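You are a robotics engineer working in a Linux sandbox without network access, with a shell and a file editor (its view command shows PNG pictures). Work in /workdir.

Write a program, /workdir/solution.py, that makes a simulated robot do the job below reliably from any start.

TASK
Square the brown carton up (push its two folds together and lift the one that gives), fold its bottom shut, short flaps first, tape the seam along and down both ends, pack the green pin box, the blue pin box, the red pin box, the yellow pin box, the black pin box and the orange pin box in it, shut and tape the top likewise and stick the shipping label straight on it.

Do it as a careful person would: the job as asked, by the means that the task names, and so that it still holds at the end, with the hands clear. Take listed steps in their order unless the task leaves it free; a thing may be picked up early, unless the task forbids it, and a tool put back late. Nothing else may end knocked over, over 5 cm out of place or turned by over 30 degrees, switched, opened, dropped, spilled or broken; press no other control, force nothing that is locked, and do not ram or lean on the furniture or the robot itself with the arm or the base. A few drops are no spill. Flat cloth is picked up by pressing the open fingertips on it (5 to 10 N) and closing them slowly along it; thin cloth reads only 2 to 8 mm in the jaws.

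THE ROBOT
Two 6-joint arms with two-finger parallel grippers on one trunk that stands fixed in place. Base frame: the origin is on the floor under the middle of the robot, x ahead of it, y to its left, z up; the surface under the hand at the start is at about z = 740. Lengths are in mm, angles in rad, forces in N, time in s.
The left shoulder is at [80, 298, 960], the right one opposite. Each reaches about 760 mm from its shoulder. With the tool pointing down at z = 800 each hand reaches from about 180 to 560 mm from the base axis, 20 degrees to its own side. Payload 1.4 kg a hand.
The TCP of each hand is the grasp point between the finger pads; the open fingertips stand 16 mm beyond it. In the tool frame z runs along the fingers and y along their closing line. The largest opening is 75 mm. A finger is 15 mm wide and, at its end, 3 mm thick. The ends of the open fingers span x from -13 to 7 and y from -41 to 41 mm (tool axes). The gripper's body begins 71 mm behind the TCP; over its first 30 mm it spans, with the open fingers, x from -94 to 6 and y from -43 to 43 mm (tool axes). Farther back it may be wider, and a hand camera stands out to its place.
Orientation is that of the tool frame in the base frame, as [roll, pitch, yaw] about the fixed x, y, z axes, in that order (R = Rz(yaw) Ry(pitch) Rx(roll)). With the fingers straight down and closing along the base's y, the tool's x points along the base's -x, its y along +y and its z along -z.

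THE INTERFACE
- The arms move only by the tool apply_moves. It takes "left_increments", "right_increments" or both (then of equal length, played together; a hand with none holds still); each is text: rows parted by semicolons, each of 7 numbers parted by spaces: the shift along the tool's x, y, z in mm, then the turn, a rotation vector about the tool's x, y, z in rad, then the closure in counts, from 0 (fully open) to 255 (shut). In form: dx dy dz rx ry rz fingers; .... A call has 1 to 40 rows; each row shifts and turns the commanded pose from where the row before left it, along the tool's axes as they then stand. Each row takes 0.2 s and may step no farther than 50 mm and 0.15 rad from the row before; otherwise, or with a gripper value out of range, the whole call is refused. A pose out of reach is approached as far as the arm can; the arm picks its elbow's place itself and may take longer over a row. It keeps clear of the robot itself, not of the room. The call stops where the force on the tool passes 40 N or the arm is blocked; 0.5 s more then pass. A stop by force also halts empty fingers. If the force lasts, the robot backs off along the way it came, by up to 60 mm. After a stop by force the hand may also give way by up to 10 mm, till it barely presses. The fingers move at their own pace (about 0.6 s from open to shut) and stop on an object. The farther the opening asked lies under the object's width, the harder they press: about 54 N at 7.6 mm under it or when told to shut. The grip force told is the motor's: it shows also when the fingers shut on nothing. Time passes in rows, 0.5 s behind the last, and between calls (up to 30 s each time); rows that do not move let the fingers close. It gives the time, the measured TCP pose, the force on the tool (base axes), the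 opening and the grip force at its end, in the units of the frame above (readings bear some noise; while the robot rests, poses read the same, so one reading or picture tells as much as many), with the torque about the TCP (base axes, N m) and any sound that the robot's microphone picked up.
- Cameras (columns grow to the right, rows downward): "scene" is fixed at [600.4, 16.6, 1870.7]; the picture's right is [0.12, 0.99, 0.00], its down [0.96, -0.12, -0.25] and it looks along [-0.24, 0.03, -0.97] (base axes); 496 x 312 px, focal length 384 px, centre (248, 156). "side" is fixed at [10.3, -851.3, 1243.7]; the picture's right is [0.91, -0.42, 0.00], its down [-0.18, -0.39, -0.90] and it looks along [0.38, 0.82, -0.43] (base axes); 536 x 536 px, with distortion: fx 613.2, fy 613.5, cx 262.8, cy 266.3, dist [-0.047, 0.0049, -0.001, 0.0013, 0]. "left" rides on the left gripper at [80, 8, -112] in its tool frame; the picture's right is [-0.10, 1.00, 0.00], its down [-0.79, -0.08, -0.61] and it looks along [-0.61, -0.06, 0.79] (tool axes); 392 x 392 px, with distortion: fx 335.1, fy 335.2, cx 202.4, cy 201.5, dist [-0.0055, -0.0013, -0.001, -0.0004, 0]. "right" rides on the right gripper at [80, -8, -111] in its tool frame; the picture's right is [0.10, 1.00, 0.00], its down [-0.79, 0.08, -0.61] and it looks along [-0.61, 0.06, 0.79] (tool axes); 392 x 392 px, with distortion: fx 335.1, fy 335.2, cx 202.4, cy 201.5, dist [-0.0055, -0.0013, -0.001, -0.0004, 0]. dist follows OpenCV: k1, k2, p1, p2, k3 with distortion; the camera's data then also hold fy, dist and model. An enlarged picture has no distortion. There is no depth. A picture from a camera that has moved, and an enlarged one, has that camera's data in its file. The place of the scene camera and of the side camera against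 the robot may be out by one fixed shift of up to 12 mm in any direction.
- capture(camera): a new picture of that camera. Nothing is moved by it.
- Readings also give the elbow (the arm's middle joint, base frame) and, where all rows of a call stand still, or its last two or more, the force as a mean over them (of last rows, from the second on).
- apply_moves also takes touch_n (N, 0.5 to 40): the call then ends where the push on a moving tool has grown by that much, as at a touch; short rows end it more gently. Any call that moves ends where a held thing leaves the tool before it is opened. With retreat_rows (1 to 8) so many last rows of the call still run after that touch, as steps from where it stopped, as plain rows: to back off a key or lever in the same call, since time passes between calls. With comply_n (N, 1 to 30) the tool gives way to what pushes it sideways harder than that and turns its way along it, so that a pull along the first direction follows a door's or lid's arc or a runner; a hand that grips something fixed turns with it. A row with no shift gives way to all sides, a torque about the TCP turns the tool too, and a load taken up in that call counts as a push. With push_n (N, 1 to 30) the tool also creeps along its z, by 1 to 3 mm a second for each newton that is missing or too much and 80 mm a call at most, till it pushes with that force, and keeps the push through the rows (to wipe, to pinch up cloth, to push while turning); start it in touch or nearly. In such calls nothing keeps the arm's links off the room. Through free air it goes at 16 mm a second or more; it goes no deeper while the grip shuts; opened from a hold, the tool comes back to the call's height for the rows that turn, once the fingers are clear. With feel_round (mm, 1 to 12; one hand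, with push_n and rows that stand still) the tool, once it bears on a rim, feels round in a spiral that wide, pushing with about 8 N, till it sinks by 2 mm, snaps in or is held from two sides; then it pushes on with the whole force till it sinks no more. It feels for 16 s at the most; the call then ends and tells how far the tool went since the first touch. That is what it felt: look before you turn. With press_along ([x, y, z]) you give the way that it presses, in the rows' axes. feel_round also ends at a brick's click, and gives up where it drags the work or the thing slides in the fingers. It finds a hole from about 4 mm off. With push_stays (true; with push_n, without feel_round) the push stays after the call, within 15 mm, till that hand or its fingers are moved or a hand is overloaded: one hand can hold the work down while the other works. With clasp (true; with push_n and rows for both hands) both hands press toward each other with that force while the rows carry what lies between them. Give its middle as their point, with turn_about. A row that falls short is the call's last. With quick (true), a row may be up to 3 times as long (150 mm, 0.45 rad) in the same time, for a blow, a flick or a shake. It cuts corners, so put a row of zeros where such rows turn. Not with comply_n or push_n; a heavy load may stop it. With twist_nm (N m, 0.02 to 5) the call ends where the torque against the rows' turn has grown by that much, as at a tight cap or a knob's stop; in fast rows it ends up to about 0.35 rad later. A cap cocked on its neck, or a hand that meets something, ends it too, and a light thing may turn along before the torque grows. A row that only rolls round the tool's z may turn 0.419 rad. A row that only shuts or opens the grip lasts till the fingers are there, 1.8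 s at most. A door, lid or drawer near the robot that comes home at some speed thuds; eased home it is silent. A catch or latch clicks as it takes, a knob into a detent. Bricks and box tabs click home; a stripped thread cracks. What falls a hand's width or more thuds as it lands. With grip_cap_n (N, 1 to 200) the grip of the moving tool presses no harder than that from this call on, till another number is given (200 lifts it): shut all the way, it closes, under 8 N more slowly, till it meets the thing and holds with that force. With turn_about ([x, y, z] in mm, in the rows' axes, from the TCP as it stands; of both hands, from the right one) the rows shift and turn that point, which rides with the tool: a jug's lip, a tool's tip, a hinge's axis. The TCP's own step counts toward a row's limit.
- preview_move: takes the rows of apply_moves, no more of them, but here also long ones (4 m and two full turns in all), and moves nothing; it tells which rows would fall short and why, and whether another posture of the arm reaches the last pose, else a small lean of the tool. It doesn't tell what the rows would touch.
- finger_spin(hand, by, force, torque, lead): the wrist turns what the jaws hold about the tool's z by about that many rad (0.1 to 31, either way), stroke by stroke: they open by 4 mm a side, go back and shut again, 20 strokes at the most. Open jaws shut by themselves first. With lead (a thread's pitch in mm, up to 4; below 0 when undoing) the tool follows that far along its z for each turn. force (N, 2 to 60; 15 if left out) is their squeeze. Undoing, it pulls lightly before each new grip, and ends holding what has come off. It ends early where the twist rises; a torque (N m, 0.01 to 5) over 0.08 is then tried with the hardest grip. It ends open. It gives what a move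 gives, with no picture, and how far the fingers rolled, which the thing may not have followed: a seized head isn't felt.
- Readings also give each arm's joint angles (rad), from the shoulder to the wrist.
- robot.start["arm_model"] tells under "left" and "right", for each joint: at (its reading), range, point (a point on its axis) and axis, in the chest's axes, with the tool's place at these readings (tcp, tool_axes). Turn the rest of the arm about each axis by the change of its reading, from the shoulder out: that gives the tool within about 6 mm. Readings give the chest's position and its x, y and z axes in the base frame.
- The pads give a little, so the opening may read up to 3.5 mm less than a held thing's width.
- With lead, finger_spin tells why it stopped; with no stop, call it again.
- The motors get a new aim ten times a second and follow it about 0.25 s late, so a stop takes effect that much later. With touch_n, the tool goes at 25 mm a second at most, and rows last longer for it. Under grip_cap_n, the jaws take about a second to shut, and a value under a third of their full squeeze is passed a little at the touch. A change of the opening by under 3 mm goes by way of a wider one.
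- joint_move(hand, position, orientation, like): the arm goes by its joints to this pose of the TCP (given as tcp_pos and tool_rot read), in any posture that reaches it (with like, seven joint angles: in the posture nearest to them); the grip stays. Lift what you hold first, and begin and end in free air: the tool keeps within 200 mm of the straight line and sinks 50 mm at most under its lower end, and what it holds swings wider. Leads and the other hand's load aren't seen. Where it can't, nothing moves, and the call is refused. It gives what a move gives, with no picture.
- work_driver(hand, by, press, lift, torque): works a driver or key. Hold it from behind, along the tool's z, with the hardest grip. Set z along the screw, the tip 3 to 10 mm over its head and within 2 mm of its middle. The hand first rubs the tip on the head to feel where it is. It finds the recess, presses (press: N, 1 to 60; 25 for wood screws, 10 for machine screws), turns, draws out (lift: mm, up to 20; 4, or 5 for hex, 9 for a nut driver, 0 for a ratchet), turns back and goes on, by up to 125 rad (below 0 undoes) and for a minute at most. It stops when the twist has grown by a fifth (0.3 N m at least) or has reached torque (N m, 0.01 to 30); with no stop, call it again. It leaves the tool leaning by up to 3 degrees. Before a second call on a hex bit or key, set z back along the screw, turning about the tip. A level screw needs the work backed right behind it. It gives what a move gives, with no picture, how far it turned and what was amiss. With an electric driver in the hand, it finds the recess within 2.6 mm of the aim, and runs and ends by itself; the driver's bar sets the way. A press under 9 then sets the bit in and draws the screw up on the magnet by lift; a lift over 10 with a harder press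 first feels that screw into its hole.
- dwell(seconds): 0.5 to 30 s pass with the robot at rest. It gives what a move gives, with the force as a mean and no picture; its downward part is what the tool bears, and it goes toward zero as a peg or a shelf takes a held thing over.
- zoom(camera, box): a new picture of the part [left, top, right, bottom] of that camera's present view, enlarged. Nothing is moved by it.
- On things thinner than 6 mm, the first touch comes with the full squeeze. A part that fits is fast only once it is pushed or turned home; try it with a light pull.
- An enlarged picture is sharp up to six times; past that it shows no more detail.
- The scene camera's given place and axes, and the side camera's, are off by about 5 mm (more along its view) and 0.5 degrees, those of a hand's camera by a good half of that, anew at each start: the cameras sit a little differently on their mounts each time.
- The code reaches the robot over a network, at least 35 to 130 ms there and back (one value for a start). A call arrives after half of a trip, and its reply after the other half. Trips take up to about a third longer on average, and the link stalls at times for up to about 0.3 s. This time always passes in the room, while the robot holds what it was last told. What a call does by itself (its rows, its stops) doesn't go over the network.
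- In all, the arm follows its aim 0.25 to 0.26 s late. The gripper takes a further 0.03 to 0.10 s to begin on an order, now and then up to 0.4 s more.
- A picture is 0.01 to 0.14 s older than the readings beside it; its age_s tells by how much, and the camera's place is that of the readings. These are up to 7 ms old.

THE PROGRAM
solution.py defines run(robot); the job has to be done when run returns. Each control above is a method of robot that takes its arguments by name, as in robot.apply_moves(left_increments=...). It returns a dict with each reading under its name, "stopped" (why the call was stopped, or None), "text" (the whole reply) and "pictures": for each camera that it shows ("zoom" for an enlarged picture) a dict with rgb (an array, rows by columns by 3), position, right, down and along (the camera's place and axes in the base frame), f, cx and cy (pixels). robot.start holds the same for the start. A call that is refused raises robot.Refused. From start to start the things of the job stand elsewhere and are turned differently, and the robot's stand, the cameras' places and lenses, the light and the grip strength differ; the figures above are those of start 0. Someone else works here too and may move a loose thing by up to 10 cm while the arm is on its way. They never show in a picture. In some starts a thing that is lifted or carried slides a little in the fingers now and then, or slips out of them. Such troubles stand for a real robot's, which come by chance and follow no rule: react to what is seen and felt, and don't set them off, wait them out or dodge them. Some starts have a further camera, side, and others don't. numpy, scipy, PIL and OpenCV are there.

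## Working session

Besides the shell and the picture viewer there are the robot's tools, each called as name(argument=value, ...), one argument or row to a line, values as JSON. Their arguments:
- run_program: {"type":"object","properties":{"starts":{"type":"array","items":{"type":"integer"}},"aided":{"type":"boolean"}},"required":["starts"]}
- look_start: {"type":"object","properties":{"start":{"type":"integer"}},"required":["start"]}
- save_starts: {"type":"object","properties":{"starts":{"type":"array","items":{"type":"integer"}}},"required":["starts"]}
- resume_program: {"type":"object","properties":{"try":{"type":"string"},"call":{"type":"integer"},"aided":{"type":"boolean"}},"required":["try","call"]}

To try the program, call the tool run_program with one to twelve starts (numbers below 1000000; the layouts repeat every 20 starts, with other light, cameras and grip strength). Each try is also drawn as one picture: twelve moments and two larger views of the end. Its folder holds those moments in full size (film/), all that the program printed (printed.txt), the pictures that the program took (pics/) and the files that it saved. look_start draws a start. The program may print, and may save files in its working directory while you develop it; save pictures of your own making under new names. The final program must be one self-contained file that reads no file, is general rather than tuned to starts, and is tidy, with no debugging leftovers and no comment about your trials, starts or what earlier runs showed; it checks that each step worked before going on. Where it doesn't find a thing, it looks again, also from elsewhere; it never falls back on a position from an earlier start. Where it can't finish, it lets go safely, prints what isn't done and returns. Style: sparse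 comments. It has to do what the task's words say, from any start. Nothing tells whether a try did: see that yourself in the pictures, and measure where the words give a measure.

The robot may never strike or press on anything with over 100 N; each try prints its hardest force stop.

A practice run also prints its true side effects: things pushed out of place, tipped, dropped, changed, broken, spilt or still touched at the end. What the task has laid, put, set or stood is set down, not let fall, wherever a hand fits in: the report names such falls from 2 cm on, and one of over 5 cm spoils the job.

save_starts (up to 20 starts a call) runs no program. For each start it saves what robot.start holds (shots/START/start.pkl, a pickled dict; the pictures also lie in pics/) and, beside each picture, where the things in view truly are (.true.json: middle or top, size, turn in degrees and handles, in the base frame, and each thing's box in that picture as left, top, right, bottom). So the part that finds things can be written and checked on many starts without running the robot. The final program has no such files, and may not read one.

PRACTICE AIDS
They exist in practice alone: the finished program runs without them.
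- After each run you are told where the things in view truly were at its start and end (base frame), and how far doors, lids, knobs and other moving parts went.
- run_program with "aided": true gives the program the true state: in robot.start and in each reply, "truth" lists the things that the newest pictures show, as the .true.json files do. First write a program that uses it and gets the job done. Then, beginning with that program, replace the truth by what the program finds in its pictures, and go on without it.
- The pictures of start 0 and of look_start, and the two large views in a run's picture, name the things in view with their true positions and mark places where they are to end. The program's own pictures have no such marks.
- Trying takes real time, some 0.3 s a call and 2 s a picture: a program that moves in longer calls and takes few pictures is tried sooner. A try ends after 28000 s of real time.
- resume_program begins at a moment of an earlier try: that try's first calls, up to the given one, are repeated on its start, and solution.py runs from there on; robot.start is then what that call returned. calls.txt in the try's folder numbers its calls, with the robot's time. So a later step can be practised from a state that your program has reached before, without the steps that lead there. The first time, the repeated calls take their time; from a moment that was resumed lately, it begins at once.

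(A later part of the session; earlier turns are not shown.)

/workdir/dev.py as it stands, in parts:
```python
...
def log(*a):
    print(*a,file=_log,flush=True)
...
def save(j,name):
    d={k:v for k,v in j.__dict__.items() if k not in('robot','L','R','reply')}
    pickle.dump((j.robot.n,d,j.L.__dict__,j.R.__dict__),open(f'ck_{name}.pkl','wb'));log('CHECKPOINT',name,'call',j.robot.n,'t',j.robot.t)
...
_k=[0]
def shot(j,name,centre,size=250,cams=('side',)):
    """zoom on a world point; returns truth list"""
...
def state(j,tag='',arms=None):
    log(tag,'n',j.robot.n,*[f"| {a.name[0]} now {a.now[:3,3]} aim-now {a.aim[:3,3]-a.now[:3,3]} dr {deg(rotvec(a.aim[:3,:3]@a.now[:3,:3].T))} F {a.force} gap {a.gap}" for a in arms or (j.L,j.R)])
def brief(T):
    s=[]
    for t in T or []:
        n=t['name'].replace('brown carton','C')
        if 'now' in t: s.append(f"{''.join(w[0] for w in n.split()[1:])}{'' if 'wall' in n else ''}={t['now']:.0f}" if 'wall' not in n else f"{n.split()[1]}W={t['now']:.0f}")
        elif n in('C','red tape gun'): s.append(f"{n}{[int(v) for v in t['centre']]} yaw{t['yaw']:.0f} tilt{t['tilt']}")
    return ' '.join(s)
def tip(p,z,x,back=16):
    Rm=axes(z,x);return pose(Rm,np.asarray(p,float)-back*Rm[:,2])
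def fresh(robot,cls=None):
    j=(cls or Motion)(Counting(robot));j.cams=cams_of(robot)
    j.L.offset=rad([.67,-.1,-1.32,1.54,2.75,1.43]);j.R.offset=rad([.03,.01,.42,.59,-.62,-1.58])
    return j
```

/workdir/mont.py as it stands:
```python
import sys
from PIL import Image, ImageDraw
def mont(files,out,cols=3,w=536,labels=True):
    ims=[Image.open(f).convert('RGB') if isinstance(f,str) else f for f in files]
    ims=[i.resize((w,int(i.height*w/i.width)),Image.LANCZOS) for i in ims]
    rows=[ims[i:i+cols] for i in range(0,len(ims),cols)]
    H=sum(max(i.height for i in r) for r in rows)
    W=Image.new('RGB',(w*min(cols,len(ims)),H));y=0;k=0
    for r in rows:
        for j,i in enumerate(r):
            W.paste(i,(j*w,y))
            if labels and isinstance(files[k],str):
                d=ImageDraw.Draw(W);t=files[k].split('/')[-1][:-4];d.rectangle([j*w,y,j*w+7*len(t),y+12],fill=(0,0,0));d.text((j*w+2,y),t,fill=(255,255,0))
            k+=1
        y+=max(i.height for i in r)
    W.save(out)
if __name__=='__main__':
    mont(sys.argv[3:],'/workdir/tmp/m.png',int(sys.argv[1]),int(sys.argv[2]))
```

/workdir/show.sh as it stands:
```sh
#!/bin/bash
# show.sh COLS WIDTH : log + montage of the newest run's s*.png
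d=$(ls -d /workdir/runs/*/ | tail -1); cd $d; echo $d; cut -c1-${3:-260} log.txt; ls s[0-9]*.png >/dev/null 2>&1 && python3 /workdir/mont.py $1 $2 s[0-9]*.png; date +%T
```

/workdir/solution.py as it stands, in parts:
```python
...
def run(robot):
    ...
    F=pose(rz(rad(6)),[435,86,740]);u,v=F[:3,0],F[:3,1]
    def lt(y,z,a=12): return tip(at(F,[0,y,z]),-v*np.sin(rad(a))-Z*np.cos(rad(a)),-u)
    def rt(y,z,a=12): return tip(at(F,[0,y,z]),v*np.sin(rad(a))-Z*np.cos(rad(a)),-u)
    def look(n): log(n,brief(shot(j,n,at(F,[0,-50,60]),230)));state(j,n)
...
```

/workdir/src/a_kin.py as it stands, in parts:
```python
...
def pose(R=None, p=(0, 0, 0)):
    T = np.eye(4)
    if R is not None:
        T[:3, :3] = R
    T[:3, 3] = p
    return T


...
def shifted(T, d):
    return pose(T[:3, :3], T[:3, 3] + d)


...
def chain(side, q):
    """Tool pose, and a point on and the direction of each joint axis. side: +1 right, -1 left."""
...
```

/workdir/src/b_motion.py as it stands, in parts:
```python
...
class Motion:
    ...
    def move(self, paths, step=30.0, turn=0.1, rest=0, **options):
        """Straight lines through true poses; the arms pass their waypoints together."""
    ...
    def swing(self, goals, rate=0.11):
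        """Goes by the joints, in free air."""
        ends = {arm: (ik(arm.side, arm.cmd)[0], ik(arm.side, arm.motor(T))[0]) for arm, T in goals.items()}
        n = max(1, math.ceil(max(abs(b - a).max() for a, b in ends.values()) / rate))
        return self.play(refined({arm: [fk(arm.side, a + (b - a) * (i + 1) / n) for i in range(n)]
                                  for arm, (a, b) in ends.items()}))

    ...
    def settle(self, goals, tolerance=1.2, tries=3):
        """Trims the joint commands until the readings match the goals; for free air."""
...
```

```bash
cd /workdir; ./show.sh 3 400
```

```text
/workdir/runs/007_start0/
z 13.054293537605334 -0.43157960517284444
down C[435, 86, 742] yaw-84 tilt0 red tape gun[457, -279, 769] yaw-5 tilt0 rightW=2 leftW=2 backW=178 lbf=0 ltf=0 rbf=-0
down n 7 | l now [421.5 213.4 768.7] aim-now [  0.1   0.3 -21.1] dr [ 0.  -0.3 -0.1] F [-4.9  2.7 11.7] gap 0.3 | r now [ 464.8 -195.2  755.2] aim-now [ 0.1 -3.5 -7.5] dr [-0.9  0.3 -0.2] F [-0.4  1.6  2.8] gap 0.0
in C[435, 86, 742] yaw-84 tilt0 leftW=2 red tape gun[457, -280, 769] yaw-5 tilt0 rightW=2 lbf=0 ltf=0 backW=178 rbf=-0
in n 10 | l now [423.7 184.8 768.7] aim-now [ 0.8  1.  -1. ] dr [ 0.2 -0.3 -0.1] F [-0.2 -0.1 -0.2] gap 0.3 | r now [ 463.7 -188.8  755.5] aim-now [-1.7 17.8 -1.2] dr [2.2 0.6 0. ] F [-0.3 -4.5  5.4] gap 0.0
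a15 C[433, 92, 746] yaw-85 tilt2 leftW=2 rightW=2 red tape gun[457, -280, 769] yaw-5 tilt0 lbf=0 ltf=0 backW=178 rtf=-0
a15 n 12 | l now [424.1 186.8 769.5] aim-now [-0.   2.7 -1.8] dr [ 0.2 -0.3 -0.2] F [0.1 1.4 4.9] gap 0.3 | r now [ 456.1 -179.1  773.1] aim-now [ 5.5 11.6 18.4] dr [ 3.  -1.  -0.2] F [ 2.8 -1.4 -1.8] gap 0.0
a30 C[433, 97, 755] yaw-85 tilt7 leftW=2 rightW=2 lbf=0 ltf=0 red tape gun[457, -280, 769] yaw-5 tilt0 backW=178 rtf=-0
a30 n 14 | l now [423.  191.1 770.3] aim-now [ 0.7  2.2 -2.6] dr [ 0.  -0.8 -0.1] F [-0.1  1.2  6. ] gap 0.3 | r now [ 456.2 -173.6  801.8] aim-now [ 4.2 18.8 21.8] dr [ 4.4 -0.8 -0. ] F [-0.6 -3.1 -0.1] gap 0.0
a60 C[432, 124, 768] yaw-84 tilt14 leftW=2 rightW=2 lbf=0 ltf=0 backW=178 fbf=0 rbf=-0
a60 n 16 | l now [420.9 215.7 772.4] aim-now [  1.9 -13.8  -5.1] dr [-3.6 -1.1 -0.7] F [0.6 6.2 7.6] gap 0.3 | r now [ 459.6 -140.6  844. ] aim-now [-4.3 33.4 24.1] dr [6.6 0.5 1.4] F [ 3.8 -8.3  0.4] gap 0.0
a90 C[439, 151, 772] yaw-80 tilt16 leftW=2 rightW=2 lbf=0 ltf=0 backW=178 fbf=0 rbf=-0
a90 n 18 | l now [421.8 240.8 772.3] aim-now [  0.7 -35.4  -6.4] dr [-8.3 -1.3 -1.5] F [-2.3 12.4  9.2] gap 0.3 | r now [ 479.2 -104.6  858. ] aim-now [-30.9  64.   23.3] dr [8.7 4.2 5.8] F [  4.9 -17.5   3.3] gap 0.0
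a105 C[444, 159, 771] yaw-77 tilt15 leftW=2 rightW=2 lbf=0 ltf=0 backW=178 rbf=-0 fbf=0
a105 n 20 | l now [421.6 249.7 771.5] aim-now [  0.7 -42.8  -6.6] dr [-9.1 -1.8 -2.4] F [-3.9 14.5 12.4] gap 0.3 | r now [497.9 -91.3 852.7] aim-now [-53.1  84.2  22. ] dr [11.7  8.3  8.8] F [  5.6 -22.    4.9] gap 0.0
CHECKPOINT over call 20 t 23.4
rel C[435, 156, 773] yaw-82 tilt16 leftW=2 rightW=2 lbf=0 ltf=0 backW=178 rbf=-0 fbf=0
rel n 22 | l now [420.3 247.3 771.9] aim-now [  2.  -40.4  -7. ] dr [-8.2 -2.1 -2.2] F [-2.7 13.5 11.1] gap 0.3 | r now [ 470.6 -101.7  858.3] aim-now [-19.6  34.9  16.4] dr [6.8 4.4 3. ] F [ 2.6 -9.4  1.7] gap 0.0
rel5 C[435, 155, 773] yaw-82 tilt16 leftW=2 rightW=2 lbf=0 ltf=0 backW=178 rbf=-0 fbf=0
rel5 n 24 | l now [420.3 247.3 771.9] aim-now [  2.  -40.4  -7. ] dr [-8.2 -2.1 -2.2] F [-2.7 13.5 11.1] gap 0.3 | r now [ 470.6 -101.7  858.3] aim-now [-19.6  34.9  16.4] dr [6.8 4.4 3. ] F [ 2.6 -9.4  1.7] gap 0.0
15:57:47
```

View /workdir/tmp/m.png

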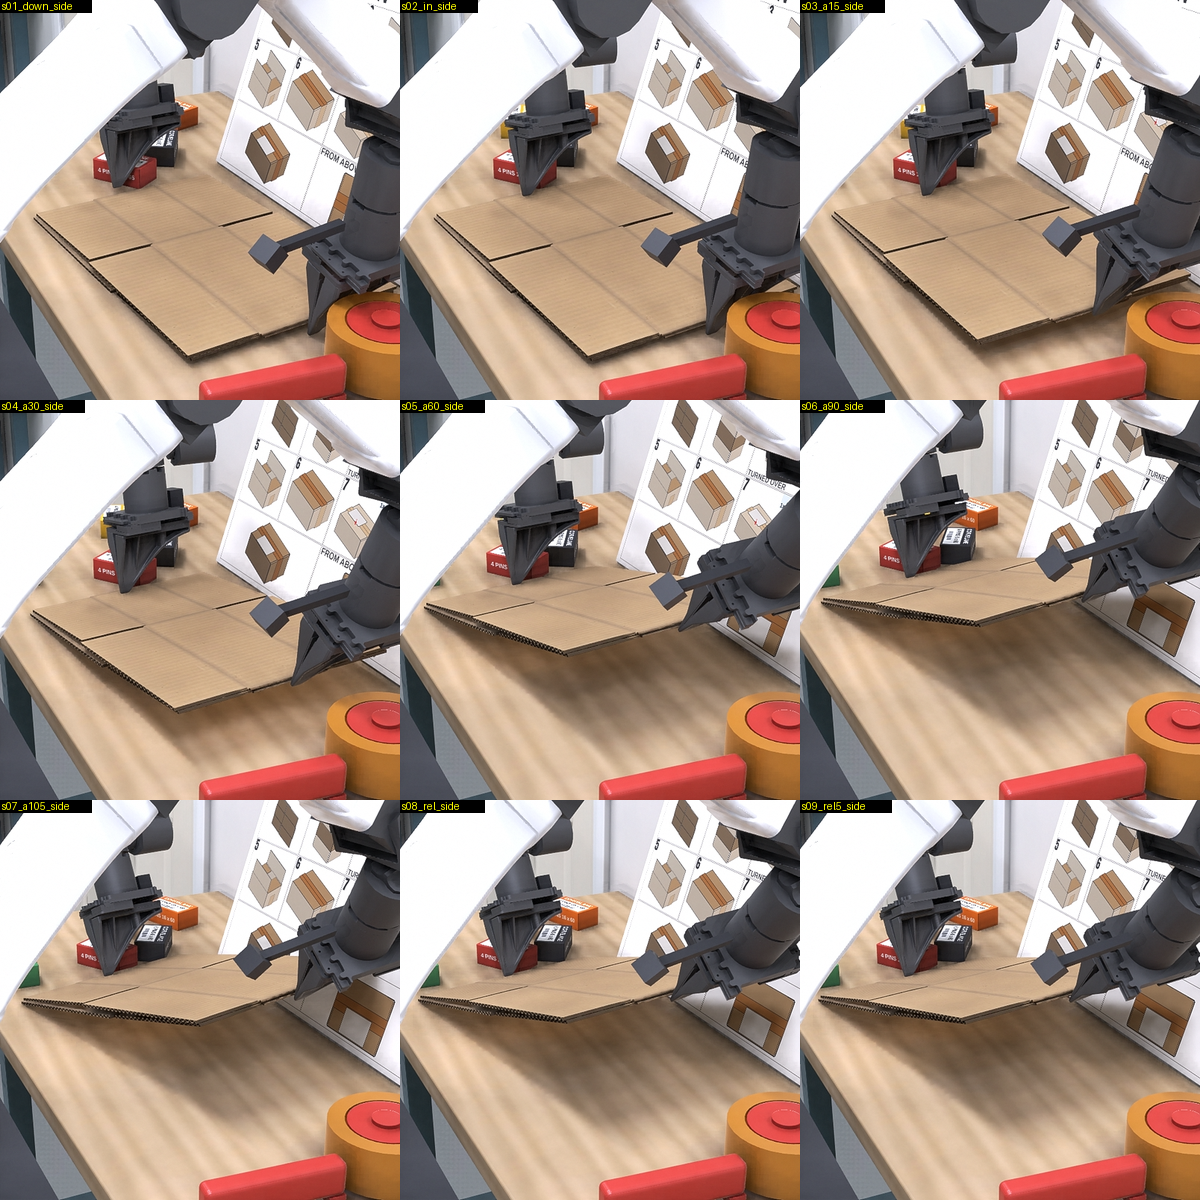

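```bash
cd /workdir; sed -i 's/def lt(y,z,a=12): return tip(at(F,\[0,y,z\])/def lt(y,z,a=12): return tip(at(F,[15,y,z])/; s/def rt(y,z,a=12): return tip(at(F,\[0,y,z\])/def rt(y,z,a=12): return tip(at(F,[10,y,z])/; s/lt(125,/lt(122,/g' solution.py; sed -i "s/j.move({L:lt(122,zl),R:rt(-283,zr)})/assert zl<4;j.move({L:lt(122,zl),R:rt(-283,zr)})/" solution.py
```

```text
(no output)
```

run_program(
  starts=[0],
  aided=true,
)

```text
start 0: the program crashed; ended at 7 s after 7 calls; force stops 0; side effects: pk gun is still touched; picture: runs/008_start0/film.png
truly, at the start (base frame, mm): brown carton middle [435.0, 86.0, 742.0], turned -84.0 degrees; pin box middle [315.0, 317.0, 755.0], turned -93.0 degrees; brown carton inside top [393.0, 82.0, 823.0], turned -84.0 degrees; pin box middle [355.0, 459.0, 755.0], turned -163.0 degrees; pin box middle [396.0, 262.0, 755.0], turned -49.0 degrees; pin box middle [507.0, 438.0, 755.0], turned -114.0 degrees; pin box middle [525.0, 305.0, 755.0], turned -119.0 degrees; pin box middle [601.0, 437.0, 755.0], turned -71.0 degrees; shipping label middle [326.0, -472.0, 815.0], turned -85.0 degrees; brown carton front bottom flap middle [347.0, 78.0, 742.0], turned to 0.0 degrees (shut 90.0, open 0.0); brown carton left bottom flap middle [347.0, 108.0, 748.0], turned to 0.0 degrees (shut 90.0, open 0.0); brown carton back bottom flap middle [362.0, -81.0, 751.0], turned to 0.0 degrees (shut 90.0, open 0.0); brown carton right bottom flap middle [369.0, -111.0, 745.0], turned to -0.0 degrees (shut 90.0, open 0.0); brown carton left wall middle [432.0, 116.0, 748.0], turned to 2.0 degrees (shut 90.0, open 0.0); brown carton back wall middle [451.0, -73.0, 751.0], turned to 178.0 degrees (shut 90.0, open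 0.0); brown carton right wall middle [454.0, -103.0, 745.0], turned to 2.0 degrees (shut 90.0, open 0.0)
truly, at the end (base frame, mm): brown carton middle [435.0, 86.0, 742.0], turned -84.0 degrees; pin box middle [315.0, 317.0, 755.0], turned -93.0 degrees; brown carton inside top [393.0, 82.0, 823.0], turned -84.0 degrees; pin box middle [355.0, 459.0, 755.0], turned -163.0 degrees; pin box middle [396.0, 262.0, 755.0], turned -49.0 degrees; pin box middle [507.0, 438.0, 755.0], turned -114.0 degrees; pin box middle [525.0, 305.0, 755.0], turned -119.0 degrees; pin box middle [601.0, 437.0, 755.0], turned -71.0 degrees; shipping label middle [326.0, -472.0, 815.0], turned -85.0 degrees; red tape gun middle [457.0, -279.0, 769.0], turned -5.0 degrees; brown carton left wall middle [432.0, 116.0, 748.0], turned to 2.0 degrees (shut 90.0, open 0.0); brown carton right wall middle [454.0, -103.0, 745.0], turned to 2.0 degrees (shut 90.0, open 0.0); brown carton left top flap middle [516.0, 125.0, 748.0], turned to 0.0 degrees (shut 90.0, open 0.0); brown carton back wall middle [451.0, -73.0, 751.0], turned to 178.0 degrees (shut 90.0, open 0.0); brown carton left bottom flap middle [347.0, 108.0, 748.0], turned to 0.0 degrees (shut 90.0, open 0.0); brown carton right bottom flap middle [369.0, -111.0, 745.0], turned to -0.0 degrees (shut 90.0, open 0.0)
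truly, parts that move: brown carton front bottom flap turns from 90 (shut) to 0 (open) degrees: 0 at the start, 0 to 0 on the way, 0 at the end; brown carton left bottom flap turns from 90 (shut) to 0 (open) degrees: 0 at the start, 0 to 0 on the way, 0 at the end; brown carton back bottom flap turns from 90 (shut) to 0 (open) degrees: 0 at the start, 0 to 0 on the way, 0 at the end; brown carton right bottom flap turns from 90 (shut) to 0 (open) degrees: -0 at the start, -0 to -0 on the way, -0 at the end; brown carton left wall turns from 90 (shut) to 0 (open) degrees: 2 at the start, 2 to 2 on the way, 2 at the end; brown carton back wall turns from 90 (shut) to 0 (open) degrees: 178 at the start, 178 to 178 on the way, 178 at the end; brown carton right wall turns from 90 (shut) to 0 (open) degrees: 2 at the start, 2 to 2 on the way, 2 at the end; brown carton left top flap turns from 90 (shut) to 0 (open) degrees: 0 at the start, 0 to 0 on the way, 0 at the end
Traceback (most recent call last):
  File "solution.py", line 13, in run
    assert zl<4;j.move({L:lt(122,zl),R:rt(-283,zr)})
           ^^^^
AssertionError
```

```bash
cd /workdir; ./show.sh 3 400
```

```text
/workdir/runs/008_start0/
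z 4.762679823205723 4.55234231953245
down C[435, 86, 742] yaw-84 tilt0 red tape gun[457, -279, 769] yaw-5 tilt0 leftW=2 rightW=2 ltf=0 backW=178 lbf=0 rbf=-0
down n 7 | l now [440.3 210.9 760.4] aim-now [ -3.5   1.3 -12.7] dr [0.2 0.3 0.1] F [-0.6  1.9  6.8] gap 0.3 | r now [ 477.  -195.   760.1] aim-now [ -2.2  -2.7 -12.5] dr [-1.1  0.2 -0.2] F [-0.9  1.1  3. ] gap 0.0
15:59:03
```

View /workdir/tmp/m.png

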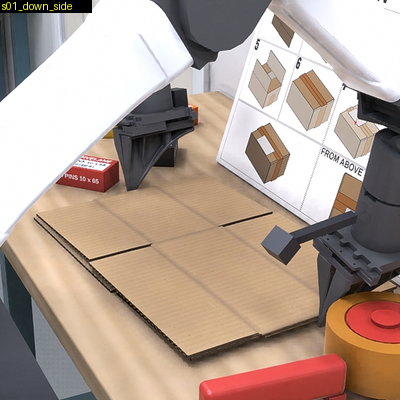

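```bash
cd /workdir; cat > solution.py <<'E'
exec(open('/workdir/dev.py').read())
def run(robot):
    j=fresh(robot);L,R=j.L,j.R
    F=pose(rz(rad(6)),[435,86,740]);u,v=F[:3,0],F[:3,1]
    def lt(y,z,a=10): return tip(at(F,[20,y,z]),-v*np.tan(rad(a))-Z+.3*u,-u)
    def rt(y,z,a=10): return tip(at(F,[-5,y,z]),v*np.tan(rad(a))-Z+.4*u,-u)
    def look(n): log(n,brief(shot(j,n,at(F,[0,-50,60]),230)));state(j,n)
    L.fingers=R.fingers=255
    j.swing({L:lt(122,120),R:rt(-283,120)})
    G={L:lt(122,20),R:rt(-283,20)};j.move(G);j.settle(G)
    j.move({L:lt(122,-8),R:rt(-283,-8)},step=6);zl=at(inv(F)@L.now,[0,0,16])[2];zr=at(inv(F)@R.now,[0,0,16])[2]
    log('z',zl,zr);look('down')
    assert zl<8;j.move({L:lt(122,zl-2),R:rt(-283,zr)})
    j.move({L:lt(97,zl-2),R:rt(-255,zr-1)},step=4);look('in')
    prev=0
    for th in [15,30,60,90,105]:
        P=[];Q=[]
        for t in np.arange(prev+5,th+1,5):
            r=145-t*0.15
            P.append(rt(-110-r*np.cos(rad(t))-5*np.sin(rad(t)),zr+r*np.sin(rad(t)),10+min(t*.6,38)))
            Q.append(lt(97+min(t,60)*.25,zl-2,10+max(0,t-50)*.45))
        j.move({R:P,L:Q},step=10);prev=th
        look(f'a{th}')
        if np.linalg.norm(R.force)>15: return
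    save(j,'over')
    T=R.aim
    j.move({R:shifted(T,-v*60)},step=8);look('rel')
    j.robot.dwell(seconds=5);look('rel5')
E
```

```text
(no output)
```

run_program(
  starts=[0],
  aided=true,
)

```text
start 0: the program ran to its end; ended at 21 s after 18 calls; force stops 0; side effects: pk carton left is still touched; pk carton right is still touched; pk red is still touched; picture: runs/009_start0/film.png
truly, at the start (base frame, mm): brown carton middle [435.0, 86.0, 742.0], turned -84.0 degrees; pin box middle [315.0, 317.0, 755.0], turned -93.0 degrees; brown carton inside top [393.0, 82.0, 823.0], turned -84.0 degrees; pin box middle [355.0, 459.0, 755.0], turned -163.0 degrees; pin box middle [396.0, 262.0, 755.0], turned -49.0 degrees; pin box middle [507.0, 438.0, 755.0], turned -114.0 degrees; pin box middle [525.0, 305.0, 755.0], turned -119.0 degrees; pin box middle [601.0, 437.0, 755.0], turned -71.0 degrees; shipping label middle [326.0, -472.0, 815.0], turned -85.0 degrees; brown carton front bottom flap middle [347.0, 78.0, 742.0], turned to 0.0 degrees (shut 90.0, open 0.0); brown carton left bottom flap middle [347.0, 108.0, 748.0], turned to 0.0 degrees (shut 90.0, open 0.0); brown carton back bottom flap middle [362.0, -81.0, 751.0], turned to 0.0 degrees (shut 90.0, open 0.0); brown carton right bottom flap middle [369.0, -111.0, 745.0], turned to -0.0 degrees (shut 90.0, open 0.0); brown carton left wall middle [432.0, 116.0, 748.0], turned to 2.0 degrees (shut 90.0, open 0.0); brown carton back wall middle [451.0, -73.0, 751.0], turned to 178.0 degrees (shut 90.0, open 0.0); brown carton right wall middle [454.0, -103.0, 745.0], turned to 2.0 degrees (shut 90.0, open 0.0)
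truly, at the end (base frame, mm): brown carton middle [453.0, 129.0, 778.0], turned -76.0 degrees; pin box middle [315.0, 317.0, 755.0], turned -93.0 degrees; brown carton inside top [408.0, 145.0, 856.0], turned -76.0 degrees; pin box middle [355.0, 459.0, 755.0], turned -163.0 degrees; pin box middle [456.0, 286.0, 755.0], turned -37.0 degrees; pin box middle [507.0, 438.0, 755.0], turned -114.0 degrees; pin box middle [527.0, 309.0, 755.0], turned -123.0 degrees; pin box middle [601.0, 437.0, 755.0], turned -71.0 degrees; shipping label middle [326.0, -472.0, 815.0], turned -85.0 degrees; brown carton left wall middle [446.0, 158.0, 775.0], turned to 2.1 degrees (shut 90.0, open 0.0); brown carton right wall middle [497.0, -45.0, 843.0], turned to 2.1 degrees (shut 90.0, open 0.0); brown carton left top flap middle [529.0, 178.0, 773.0], turned to 0.0 degrees (shut 90.0, open 0.0); brown carton right bottom flap middle [414.0, -65.0, 844.0], turned to -0.0 degrees (shut 90.0, open 0.0); brown carton back wall middle [490.0, -15.0, 839.0], turned to 177.9 degrees (shut 90.0, open 0.0); brown carton left bottom flap middle [364.0, 138.0, 777.0], turned to 0.0 degrees (shut 90.0, open 0.0); brown carton front top flap middle [540.0, 150.0, 777.0], turned to 0.4 degrees (shut 90.0, open 0.0)
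truly, parts that move: brown carton front bottom flap turns from 90 (shut) to 0 (open) degrees: 0 at the start, 0 to 0 on the way, 0 at the end; brown carton left bottom flap turns from 90 (shut) to 0 (open) degrees: 0 at the start, 0 to 0 on the way, 0 at the end; brown carton back bottom flap turns from 90 (shut) to 0 (open) degrees: 0 at the start, 0 to 0 on the way, 0 at the end; brown carton right bottom flap turns from 90 (shut) to 0 (open) degrees: -0 at the start, -0 to -0 on the way, -0 at the end; brown carton left wall turns from 90 (shut) to 0 (open) degrees: 2 at the start, 2 to 2.1 on the way, 2.1 at the end; brown carton back wall turns from 90 (shut) to 0 (open) degrees: 178 at the start, 177.9 to 178 on the way, 177.9 at the end; brown carton right wall turns from 90 (shut) to 0 (open) degrees: 2 at the start, 2 to 2.1 on the way, 2.1 at the end; brown carton left top flap turns from 90 (shut) to 0 (open) degrees: 0 at the start, 0 to 0 on the way, 0 at the end
```

```bash
cd /workdir; ./show.sh 3 400
```

```text
/workdir/runs/009_start0/
z 5.832201042952827 -0.759096139951918
down C[435, 86, 742] yaw-84 tilt0 red tape gun[457, -279, 769] yaw-5 tilt0 leftW=2 rightW=2 ltf=0 rbf=-0 backW=178 lbf=0
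down n 7 | l now [439.8 210.8 760.9] aim-now [ -2.4   0.8 -13.8] dr [ 0.3  0.6 -0. ] F [-3.6  2.2  8.9] gap 0.3 | r now [ 454.2 -200.   753.9] aim-now [-0.2  0.9 -7.2] dr [-0.5 -0.  -0. ] F [-1.2 -0.8  6. ] gap 0.0
in C[435, 77, 742] yaw-84 tilt0 red tape gun[457, -279, 769] yaw-5 tilt0 leftW=2 rightW=2 ltf=0 backW=178 rbf=-0 lbf=0
in n 10 | l now [439.5 191.5 761.4] aim-now [ 0.5 -4.8 -2.4] dr [-0.9  0.3  0. ] F [-0.4  0.4  0.7] gap 0.3 | r now [ 453.2 -195.4  754.7] aim-now [-2.  24.1 -1.8] dr [3.  0.2 1.2] F [-1.7 -5.6  7.4] gap 0.0
a15 C[433, 78, 746] yaw-86 tilt2 leftW=2 rightW=2 red tape gun[457, -279, 769] yaw-5 tilt0 ltf=0 backW=178 rbf=-0 rtf=-0
a15 n 12 | l now [440.4 193.2 762.1] aim-now [-0.8 -2.8 -3.1] dr [-1.   0.4 -0. ] F [-1.2  1.1  2.8] gap 0.3 | r now [ 445.5 -192.6  772. ] aim-now [ 5.4 24.9 18.3] dr [ 5.1 -1.2  1.5] F [ 0.7 -3.6 -2.4] gap 0.0
a30 C[435, 81, 756] yaw-85 tilt7 leftW=2 rightW=2 red tape gun[457, -279, 769] yaw-5 tilt0 ltf=0 backW=178 rbf=-0 rtf=-0
a30 n 14 | l now [440.5 195.9 762.1] aim-now [-1.3 -1.7 -3.1] dr [-0.9  0.3 -0. ] F [-0.7  1.7  3.6] gap 0.3 | r now [ 449.8 -187.5  802.7] aim-now [ 0.2 32.5 20.2] dr [ 6.6 -0.8  2.3] F [ 0.  -6.4 -1.3] gap 0.0
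a60 C[442, 102, 770] yaw-81 tilt15 leftW=2 rightW=2 ltf=0 backW=178 rbf=-0 lbf=0 ftf=0
a60 n 16 | l now [441.1 214.1 761.4] aim-now [ -2.7 -11.3  -2.7] dr [-2.7  0.1 -1. ] F [-1.3  3.8  4.4] gap 0.3 | r now [ 471.9 -158.2  851.2] aim-now [-25.9  50.8  16.6] dr [9.5 4.2 5.9] F [  0.8 -12.5   2.5] gap 0.0
a90 C[453, 129, 778] yaw-76 tilt19 leftW=2 rightW=2 ltf=0 rbf=-0 backW=178 lbf=0 ftf=0
a90 n 18 | l now [442.8 239.6 760.9] aim-now [ -4.4 -33.3  -3.4] dr [-7.4  0.1 -3. ] F [-4.  11.1  8.2] gap 0.3 | r now [ 502.9 -117.7  874.5] aim-now [-63.7  76.9   6.6] dr [ 9.7  9.6 11.7] F [  3.7 -20.    5.4] gap 0.0
16:00:55
```

View /workdir/tmp/m.png

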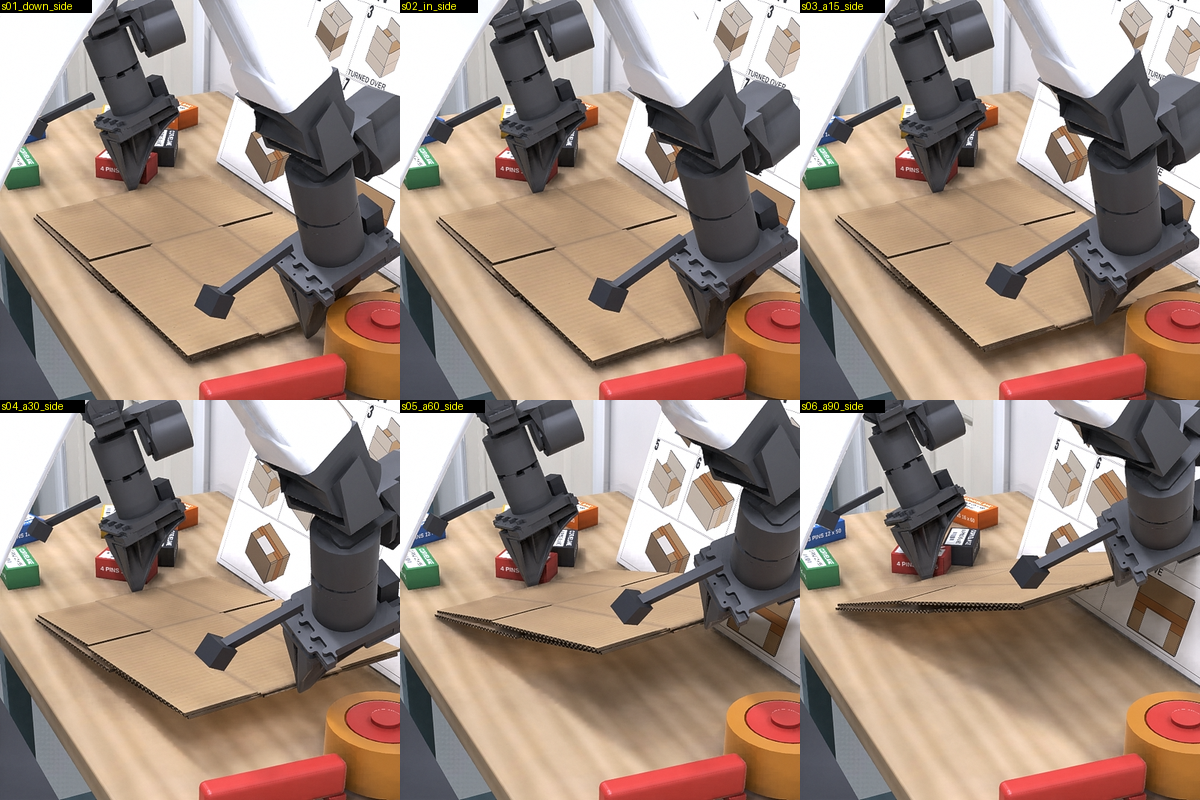

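```bash
cd /workdir
cat >> dev.py <<'E'
def taus(a):
    _,P,A=chain(a.side,a.q);tau=np.array([np.dot(np.cross((a.read[:3,3]-P[i])/1000,a.force)+a.moment,A[i]) for i in range(6)])
    log('   tau',np.round(tau,2).tolist(),'dq',np.round(ik(a.side,a.cmd)[0]-a.q,3).tolist())
def hzoom(j,name,arm,pt,size):
    C=arm.now@arm.mount;c=at(inv(C),pt);u=335*c[:2]/c[2]+202;h=max(33,335*size/c[2])
    r=j.robot.zoom(camera=arm.name,box=[int(v) for v in np.clip([u[0]-h,u[1]-h,u[0]+h,u[1]+h],0,392)]);_k[0]+=1
    Image.fromarray(r['pictures']['zoom']['rgb']).save(f's{_k[0]:02d}_{name}_{arm.name}.png');return r
E
cat > solution.py <<'E'
exec(open('/workdir/dev.py').read())
def run(robot):
    j=fresh(robot);L,R=j.L,j.R
    F=pose(rz(rad(6)),[435,86,740]);u,v=F[:3,0],F[:3,1]
    def lt(y,z,a=10): return tip(at(F,[15,y,z]),-v*np.tan(rad(a))-Z+.3*u,-u)
    def rt(y,z,a=10): return tip(at(F,[5,y,z]),v*np.tan(rad(a))-Z+.4*u,-u)
    def look(n): log(n,brief(shot(j,n,at(F,[0,-50,60]),230)));state(j,n);taus(L);taus(R)
    shot(j,'fold',at(F,[-60,-270,8]),60);shot(j,'fold2',at(F,[-128,-110,8]),60)
    L.fingers=R.fingers=255
    j.swing({L:lt(122,120),R:rt(-283,120)})
    G={L:lt(122,20),R:rt(-283,20)};j.move(G);j.settle(G)
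    j.move({L:lt(122,-8),R:rt(-283,-8)},step=6);zl=at(inv(F)@L.now,[0,0,16])[2];zr=at(inv(F)@R.now,[0,0,16])[2]
    j.move({L:lt(122,zl),R:rt(-283,zr+3)});save(j,'down')
    b={a:a.bias.copy() for a in (L,R)}
    KP=vec(80,80,80,11,11,11)
    for f in [5,10,15,20,25,30]:
        for a,d,T in [(L,-v,lt(113,zl)),(R,v,rt(-273,zr+2+f*.2))]:
            _,P,A=chain(a.side,ik(a.side,T)[0]);p=at(T,[0,0,10])
            a.bias=b[a]+np.array([np.dot(np.cross((p-P[i])/1000,d*f),A[i]) for i in range(6)])/KP
        j.move({L:lt(113,zl),R:rt(-273,zr+2+f*.2)},step=3,turn=.015,rest=5);look(f'f{f}')
        if np.linalg.norm(L.now[:3,3]-R.now[:3,3])<370: break
E
```

```text
(no output)
```

run_program(
  starts=[0],
  aided=true,
)

```text
start 0: the program ran to its end; ended at 31 s after 21 calls; force stops 0; side effects: pk carton is still touched; pk carton right is still touched; pk carton back is still touched; pk carton left is still touched; picture: runs/010_start0/film.png
truly, at the start (base frame, mm): brown carton middle [435.0, 86.0, 742.0], turned -84.0 degrees; pin box middle [315.0, 317.0, 755.0], turned -93.0 degrees; brown carton inside top [393.0, 82.0, 823.0], turned -84.0 degrees; pin box middle [355.0, 459.0, 755.0], turned -163.0 degrees; pin box middle [396.0, 262.0, 755.0], turned -49.0 degrees; pin box middle [507.0, 438.0, 755.0], turned -114.0 degrees; pin box middle [525.0, 305.0, 755.0], turned -119.0 degrees; pin box middle [601.0, 437.0, 755.0], turned -71.0 degrees; shipping label middle [326.0, -472.0, 815.0], turned -85.0 degrees; brown carton front bottom flap middle [347.0, 78.0, 742.0], turned to 0.0 degrees (shut 90.0, open 0.0); brown carton left bottom flap middle [347.0, 108.0, 748.0], turned to 0.0 degrees (shut 90.0, open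 0.0); brown carton back bottom flap middle [362.0, -81.0, 751.0], turned to 0.0 degrees (shut 90.0, open 0.0); brown carton right bottom flap middle [369.0, -111.0, 745.0], turned to -0.0 degrees (shut 90.0, open 0.0); brown carton left wall middle [432.0, 116.0, 748.0], turned to 2.0 degrees (shut 90.0, open 0.0); brown carton back wall middle [451.0, -73.0, 751.0], turned to 178.0 degrees (shut 90.0, open 0.0); brown carton right wall middle [454.0, -103.0, 745.0], turned to 2.0 degrees (shut 90.0, open 0.0)
truly, at the end (base frame, mm): brown carton middle [436.0, 83.0, 742.0], turned -85.0 degrees; pin box middle [315.0, 317.0, 755.0], turned -93.0 degrees; brown carton inside top [394.0, 79.0, 824.0], turned -85.0 degrees; pin box middle [355.0, 459.0, 755.0], turned -163.0 degrees; pin box middle [396.0, 262.0, 755.0], turned -49.0 degrees; pin box middle [507.0, 438.0, 755.0], turned -114.0 degrees; pin box middle [525.0, 305.0, 755.0], turned -119.0 degrees; pin box middle [601.0, 437.0, 755.0], turned -71.0 degrees; shipping label middle [326.0, -472.0, 815.0], turned -85.0 degrees; brown carton left wall middle [433.0, 113.0, 749.0], turned to 2.0 degrees (shut 90.0, open 0.0); brown carton right wall middle [453.0, -107.0, 744.0], turned to 2.0 degrees (shut 90.0, open 0.0); red tape gun middle [457.0, -279.0, 769.0], turned -5.0 degrees; brown carton back wall middle [450.0, -77.0, 751.0], turned to 178.0 degrees (shut 90.0, open 0.0); brown carton left top flap middle [518.0, 120.0, 749.0], turned to 0.0 degrees (shut 90.0, open 0.0); brown carton right bottom flap middle [368.0, -114.0, 744.0], turned to -0.0 degrees (shut 90.0, open 0.0); brown carton left bottom flap middle [348.0, 105.0, 749.0], turned to 0.0 degrees (shut 90.0, open 0.0)
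truly, parts that move: brown carton front bottom flap turns from 90 (shut) to 0 (open) degrees: 0 at the start, 0 to 0 on the way, 0 at the end; brown carton left bottom flap turns from 90 (shut) to 0 (open) degrees: 0 at the start, 0 to 0 on the way, 0 at the end; brown carton back bottom flap turns from 90 (shut) to 0 (open) degrees: 0 at the start, 0 to 0 on the way, 0 at the end; brown carton right bottom flap turns from 90 (shut) to 0 (open) degrees: -0 at the start, -0 to -0 on the way, -0 at the end; brown carton left wall turns from 90 (shut) to 0 (open) degrees: 2 at the start, 2 to 2 on the way, 2 at the end; brown carton back wall turns from 90 (shut) to 0 (open) degrees: 178 at the start, 178 to 178 on the way, 178 at the end; brown carton right wall turns from 90 (shut) to 0 (open) degrees: 2 at the start, 2 to 2 on the way, 2 at the end; brown carton left top flap turns from 90 (shut) to 0 (open) degrees: 0 at the start, 0 to 0 on the way, 0 at the end
```

```bash
cd /workdir; ./show.sh 3 400
```

```text
/workdir/runs/010_start0/
CHECKPOINT down call 9 t 8.7
f5 C[436, 83, 742] yaw-85 tilt0 rightW=2 leftW=2 red tape gun[457, -279, 769] yaw-5 tilt0 backW=178 ltf=0 rbf=-0 lbf=0
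f5 n 11 | l now [434.9 196.4 764.2] aim-now [-1.6  5.7 -3.1] dr [1.2 0.8 0.6] F [-1.6  5.1  1.8] gap 0.3 | r now [ 460.6 -186.4  755.2] aim-now [ 2.4 -1.8  2.2] dr [-1.3 -0.4 -0.7] F [-0.8 -5.   2.6] gap 0.0
   tau [-1.69, -0.17, 0.62, 0.49, 0.73, -0.25] dq [0.021, 0.008, -0.007, -0.029, -0.058, 0.02]
   tau [-1.92, -0.68, 0.11, 0.26, 0.7, -0.22] dq [0.025, 0.005, -0.003, -0.008, -0.058, 0.021]
f10 C[436, 83, 742] yaw-85 tilt0 rightW=2 leftW=2 red tape gun[457, -279, 769] yaw-5 tilt0 backW=178 ltf=0 rbf=-0 lbf=0
f10 n 13 | l now [434.6 195.2 764.2] aim-now [-1.3  6.9 -3.1] dr [1.2 0.8 0.7] F [-1.2  9.4  2. ] gap 0.3 | r now [ 461.3 -184.5  756.5] aim-now [ 1.6 -3.6  1.8] dr [-1.5 -0.2 -0.9] F [ 1.4 -8.7  2.5] gap 0.0
   tau [-3.32, -0.12, 0.8, 0.63, 1.42, -0.42] dq [0.041, 0.004, -0.014, -0.062, -0.133, 0.038]
   tau [-3.71, -0.87, -0.39, -0.01, 1.46, -0.4] dq [0.048, 0.003, -0.004, -0.016, -0.134, 0.038]
f15 C[436, 83, 742] yaw-85 tilt0 rightW=2 leftW=2 red tape gun[457, -279, 769] yaw-5 tilt0 backW=178 ltf=0 rbf=-0 lbf=0
f15 n 15 | l now [435.  193.7 764.8] aim-now [-1.7  8.5 -3.7] dr [1.5 0.8 0.9] F [-1.4 13.3  1.1] gap 0.3 | r now [ 460.4 -182.7  756.2] aim-now [ 2.5 -5.5  3.1] dr [-1.6 -0.2 -1.1] F [  1.  -13.4   0.9] gap 0.0
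   tau [-4.79, 0.41, 1.42, 0.93, 2.11, -0.6] dq [0.062, 0.001, -0.02, -0.094, -0.204, 0.058]
   tau [-5.61, -0.01, 0.5, 0.37, 2.23, -0.56] dq [0.07, -0.001, -0.009, -0.022, -0.21, 0.058]
f20 C[436, 83, 742] yaw-85 tilt0 leftW=2 rightW=2 red tape gun[457, -279, 769] yaw-5 tilt0 backW=178 ltf=0 rbf=-0 lbf=0
f20 n 17 | l now [434.9 192.4 764.6] aim-now [-1.5  9.7 -3.5] dr [1.5 0.9 1.2] F [-2.4 17.7  0.9] gap 0.3 | r now [ 459.4 -181.4  756.2] aim-now [ 3.5 -6.8  4.2] dr [-1.7 -0.3 -1.4] F [  1.2 -17.7   0.8] gap 0.0
   tau [-6.29, 0.85, 2.23, 1.36, 2.81, -0.8] dq [0.082, -0.004, -0.027, -0.127, -0.278, 0.08]
   tau [-7.35, 0.15, 0.78, 0.5, 2.96, -0.8] dq [0.093, -0.004, -0.014, -0.03, -0.286, 0.08]
f25 C[436, 83, 742] yaw-85 tilt0 leftW=2 rightW=2 red tape gun[457, -279, 769] yaw-5 tilt0 backW=178 ltf=0 rbf=-0 lbf=0
f25 n 19 | l now [435.2 190.9 764.9] aim-now [-1.8 11.2 -3.8] dr [1.7 1.  1.4] F [-2.7 22.3  0.6] gap 0.3 | r now [ 458.9 -180.1  756.6] aim-now [ 4.  -8.   4.8] dr [-1.8 -0.4 -1.6] F [  2.5 -21.9   0.2] gap 0.0
   tau [-7.97, 1.23, 2.8, 1.66, 3.57, -1.02] dq [0.102, -0.008, -0.034, -0.156, -0.348, 0.099]
   tau [-9.19, 0.35, 0.83, 0.48, 3.73, -1.02] dq [0.117, -0.008, -0.015, -0.042, -0.361, 0.1]
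f30 C[436, 83, 742] yaw-85 tilt0 leftW=2 rightW=2 red tape gun[457, -279, 769] yaw-5 tilt0 backW=178 ltf=0 rbf=-0 lbf=0
f30 n 21 | l now [435.1 189.  765. ] aim-now [-1.8 13.1 -3.9] dr [1.9 1.1 1.6] F [-2.6 27.1  0.2] gap 0.3 | r now [ 458.  -178.1  757.3] aim-now [  5.  -10.1   5.1] dr [-2.  -0.5 -2. ] F [  2.7 -26.6  -0.1] gap 0.0
   tau [-9.75, 1.57, 3.32, 1.94, 4.39, -1.26] dq [0.121, -0.012, -0.042, -0.186, -0.421, 0.119]
   tau [-11.13, 0.61, 1.23, 0.69, 4.56, -1.22] dq [0.139, -0.01, -0.018, -0.053, -0.436, 0.121]
16:04:22
```

View /workdir/tmp/m.png

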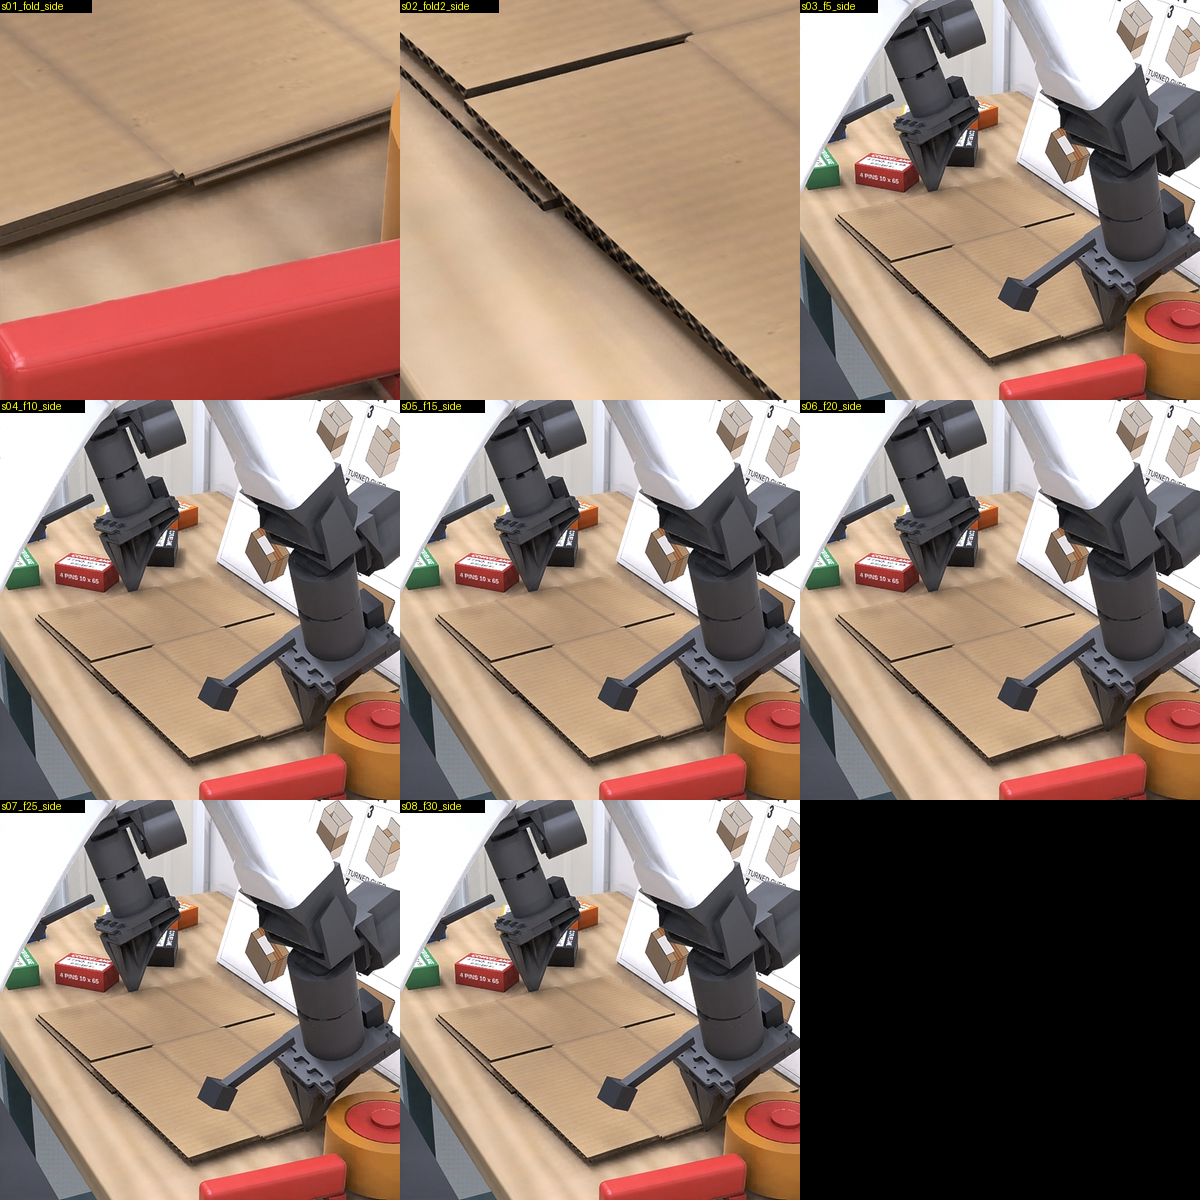

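```bash
cd /workdir
cat > solution.py <<'E'
exec(open('/workdir/dev.py').read())
def run(robot):
    j=fresh(robot);L,R=j.L,j.R
    F=pose(rz(rad(6)),[435,86,740]);u,v=F[:3,0],F[:3,1]
    def lt(x,z,a=25): return tip(at(F,[x,-10,z]),u*np.tan(rad(a))-Z,v)
    def rt(y,z,a=10): return tip(at(F,[5,y,z]),v*np.tan(rad(a))-Z+.4*u,-u)
    def loc(a): return at(inv(F)@a.now,[0,0,16])
    def look(n): log(n,brief(shot(j,n,at(F,[-40,-70,40]),200)));state(j,n)
    L.fingers=R.fingers=255
    j.swing({L:lt(-138,120),R:rt(-283,120)})
    G={L:lt(-138,20),R:rt(-283,20)};j.move(G);j.settle(G)
    j.move({L:lt(-138,-8),R:rt(-283,-8)},step=6);z0=loc(L)[2];zr=loc(R)[2]
    log(loc(L))
    for x in range(-135,-118,2):
        j.move({L:[lt(x-2,22),lt(x,22),lt(x,-8)]},step=8);log(x,loc(L))
        if loc(L)[2]>z0+2: break
    shot(j,'ledge',at(F,[-128,-10,8]),50)
    j.move({L:lt(x,-14),R:rt(-283,zr+2)})
    j.move({R:rt(-262,zr+2)},step=4);look('in');save(j,'in')
    prev=0
    for th in [10,20,30]:
        P=[]
        for t in np.arange(prev+5,th+1,5):
            r=148-t*0.15
            P.append(rt(-110-r*np.cos(rad(t))-5*np.sin(rad(t)),zr+r*np.sin(rad(t)),10+min(t*.9,38)))
        j.move({R:P},step=6);prev=th
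        look(f'a{th}')
        if np.linalg.norm(R.force)>15: return
    save(j,'a30')
    j.move({R:shifted(R.aim,-v*50)},step=8);look('rel')
E
```

```text
(no output)
```

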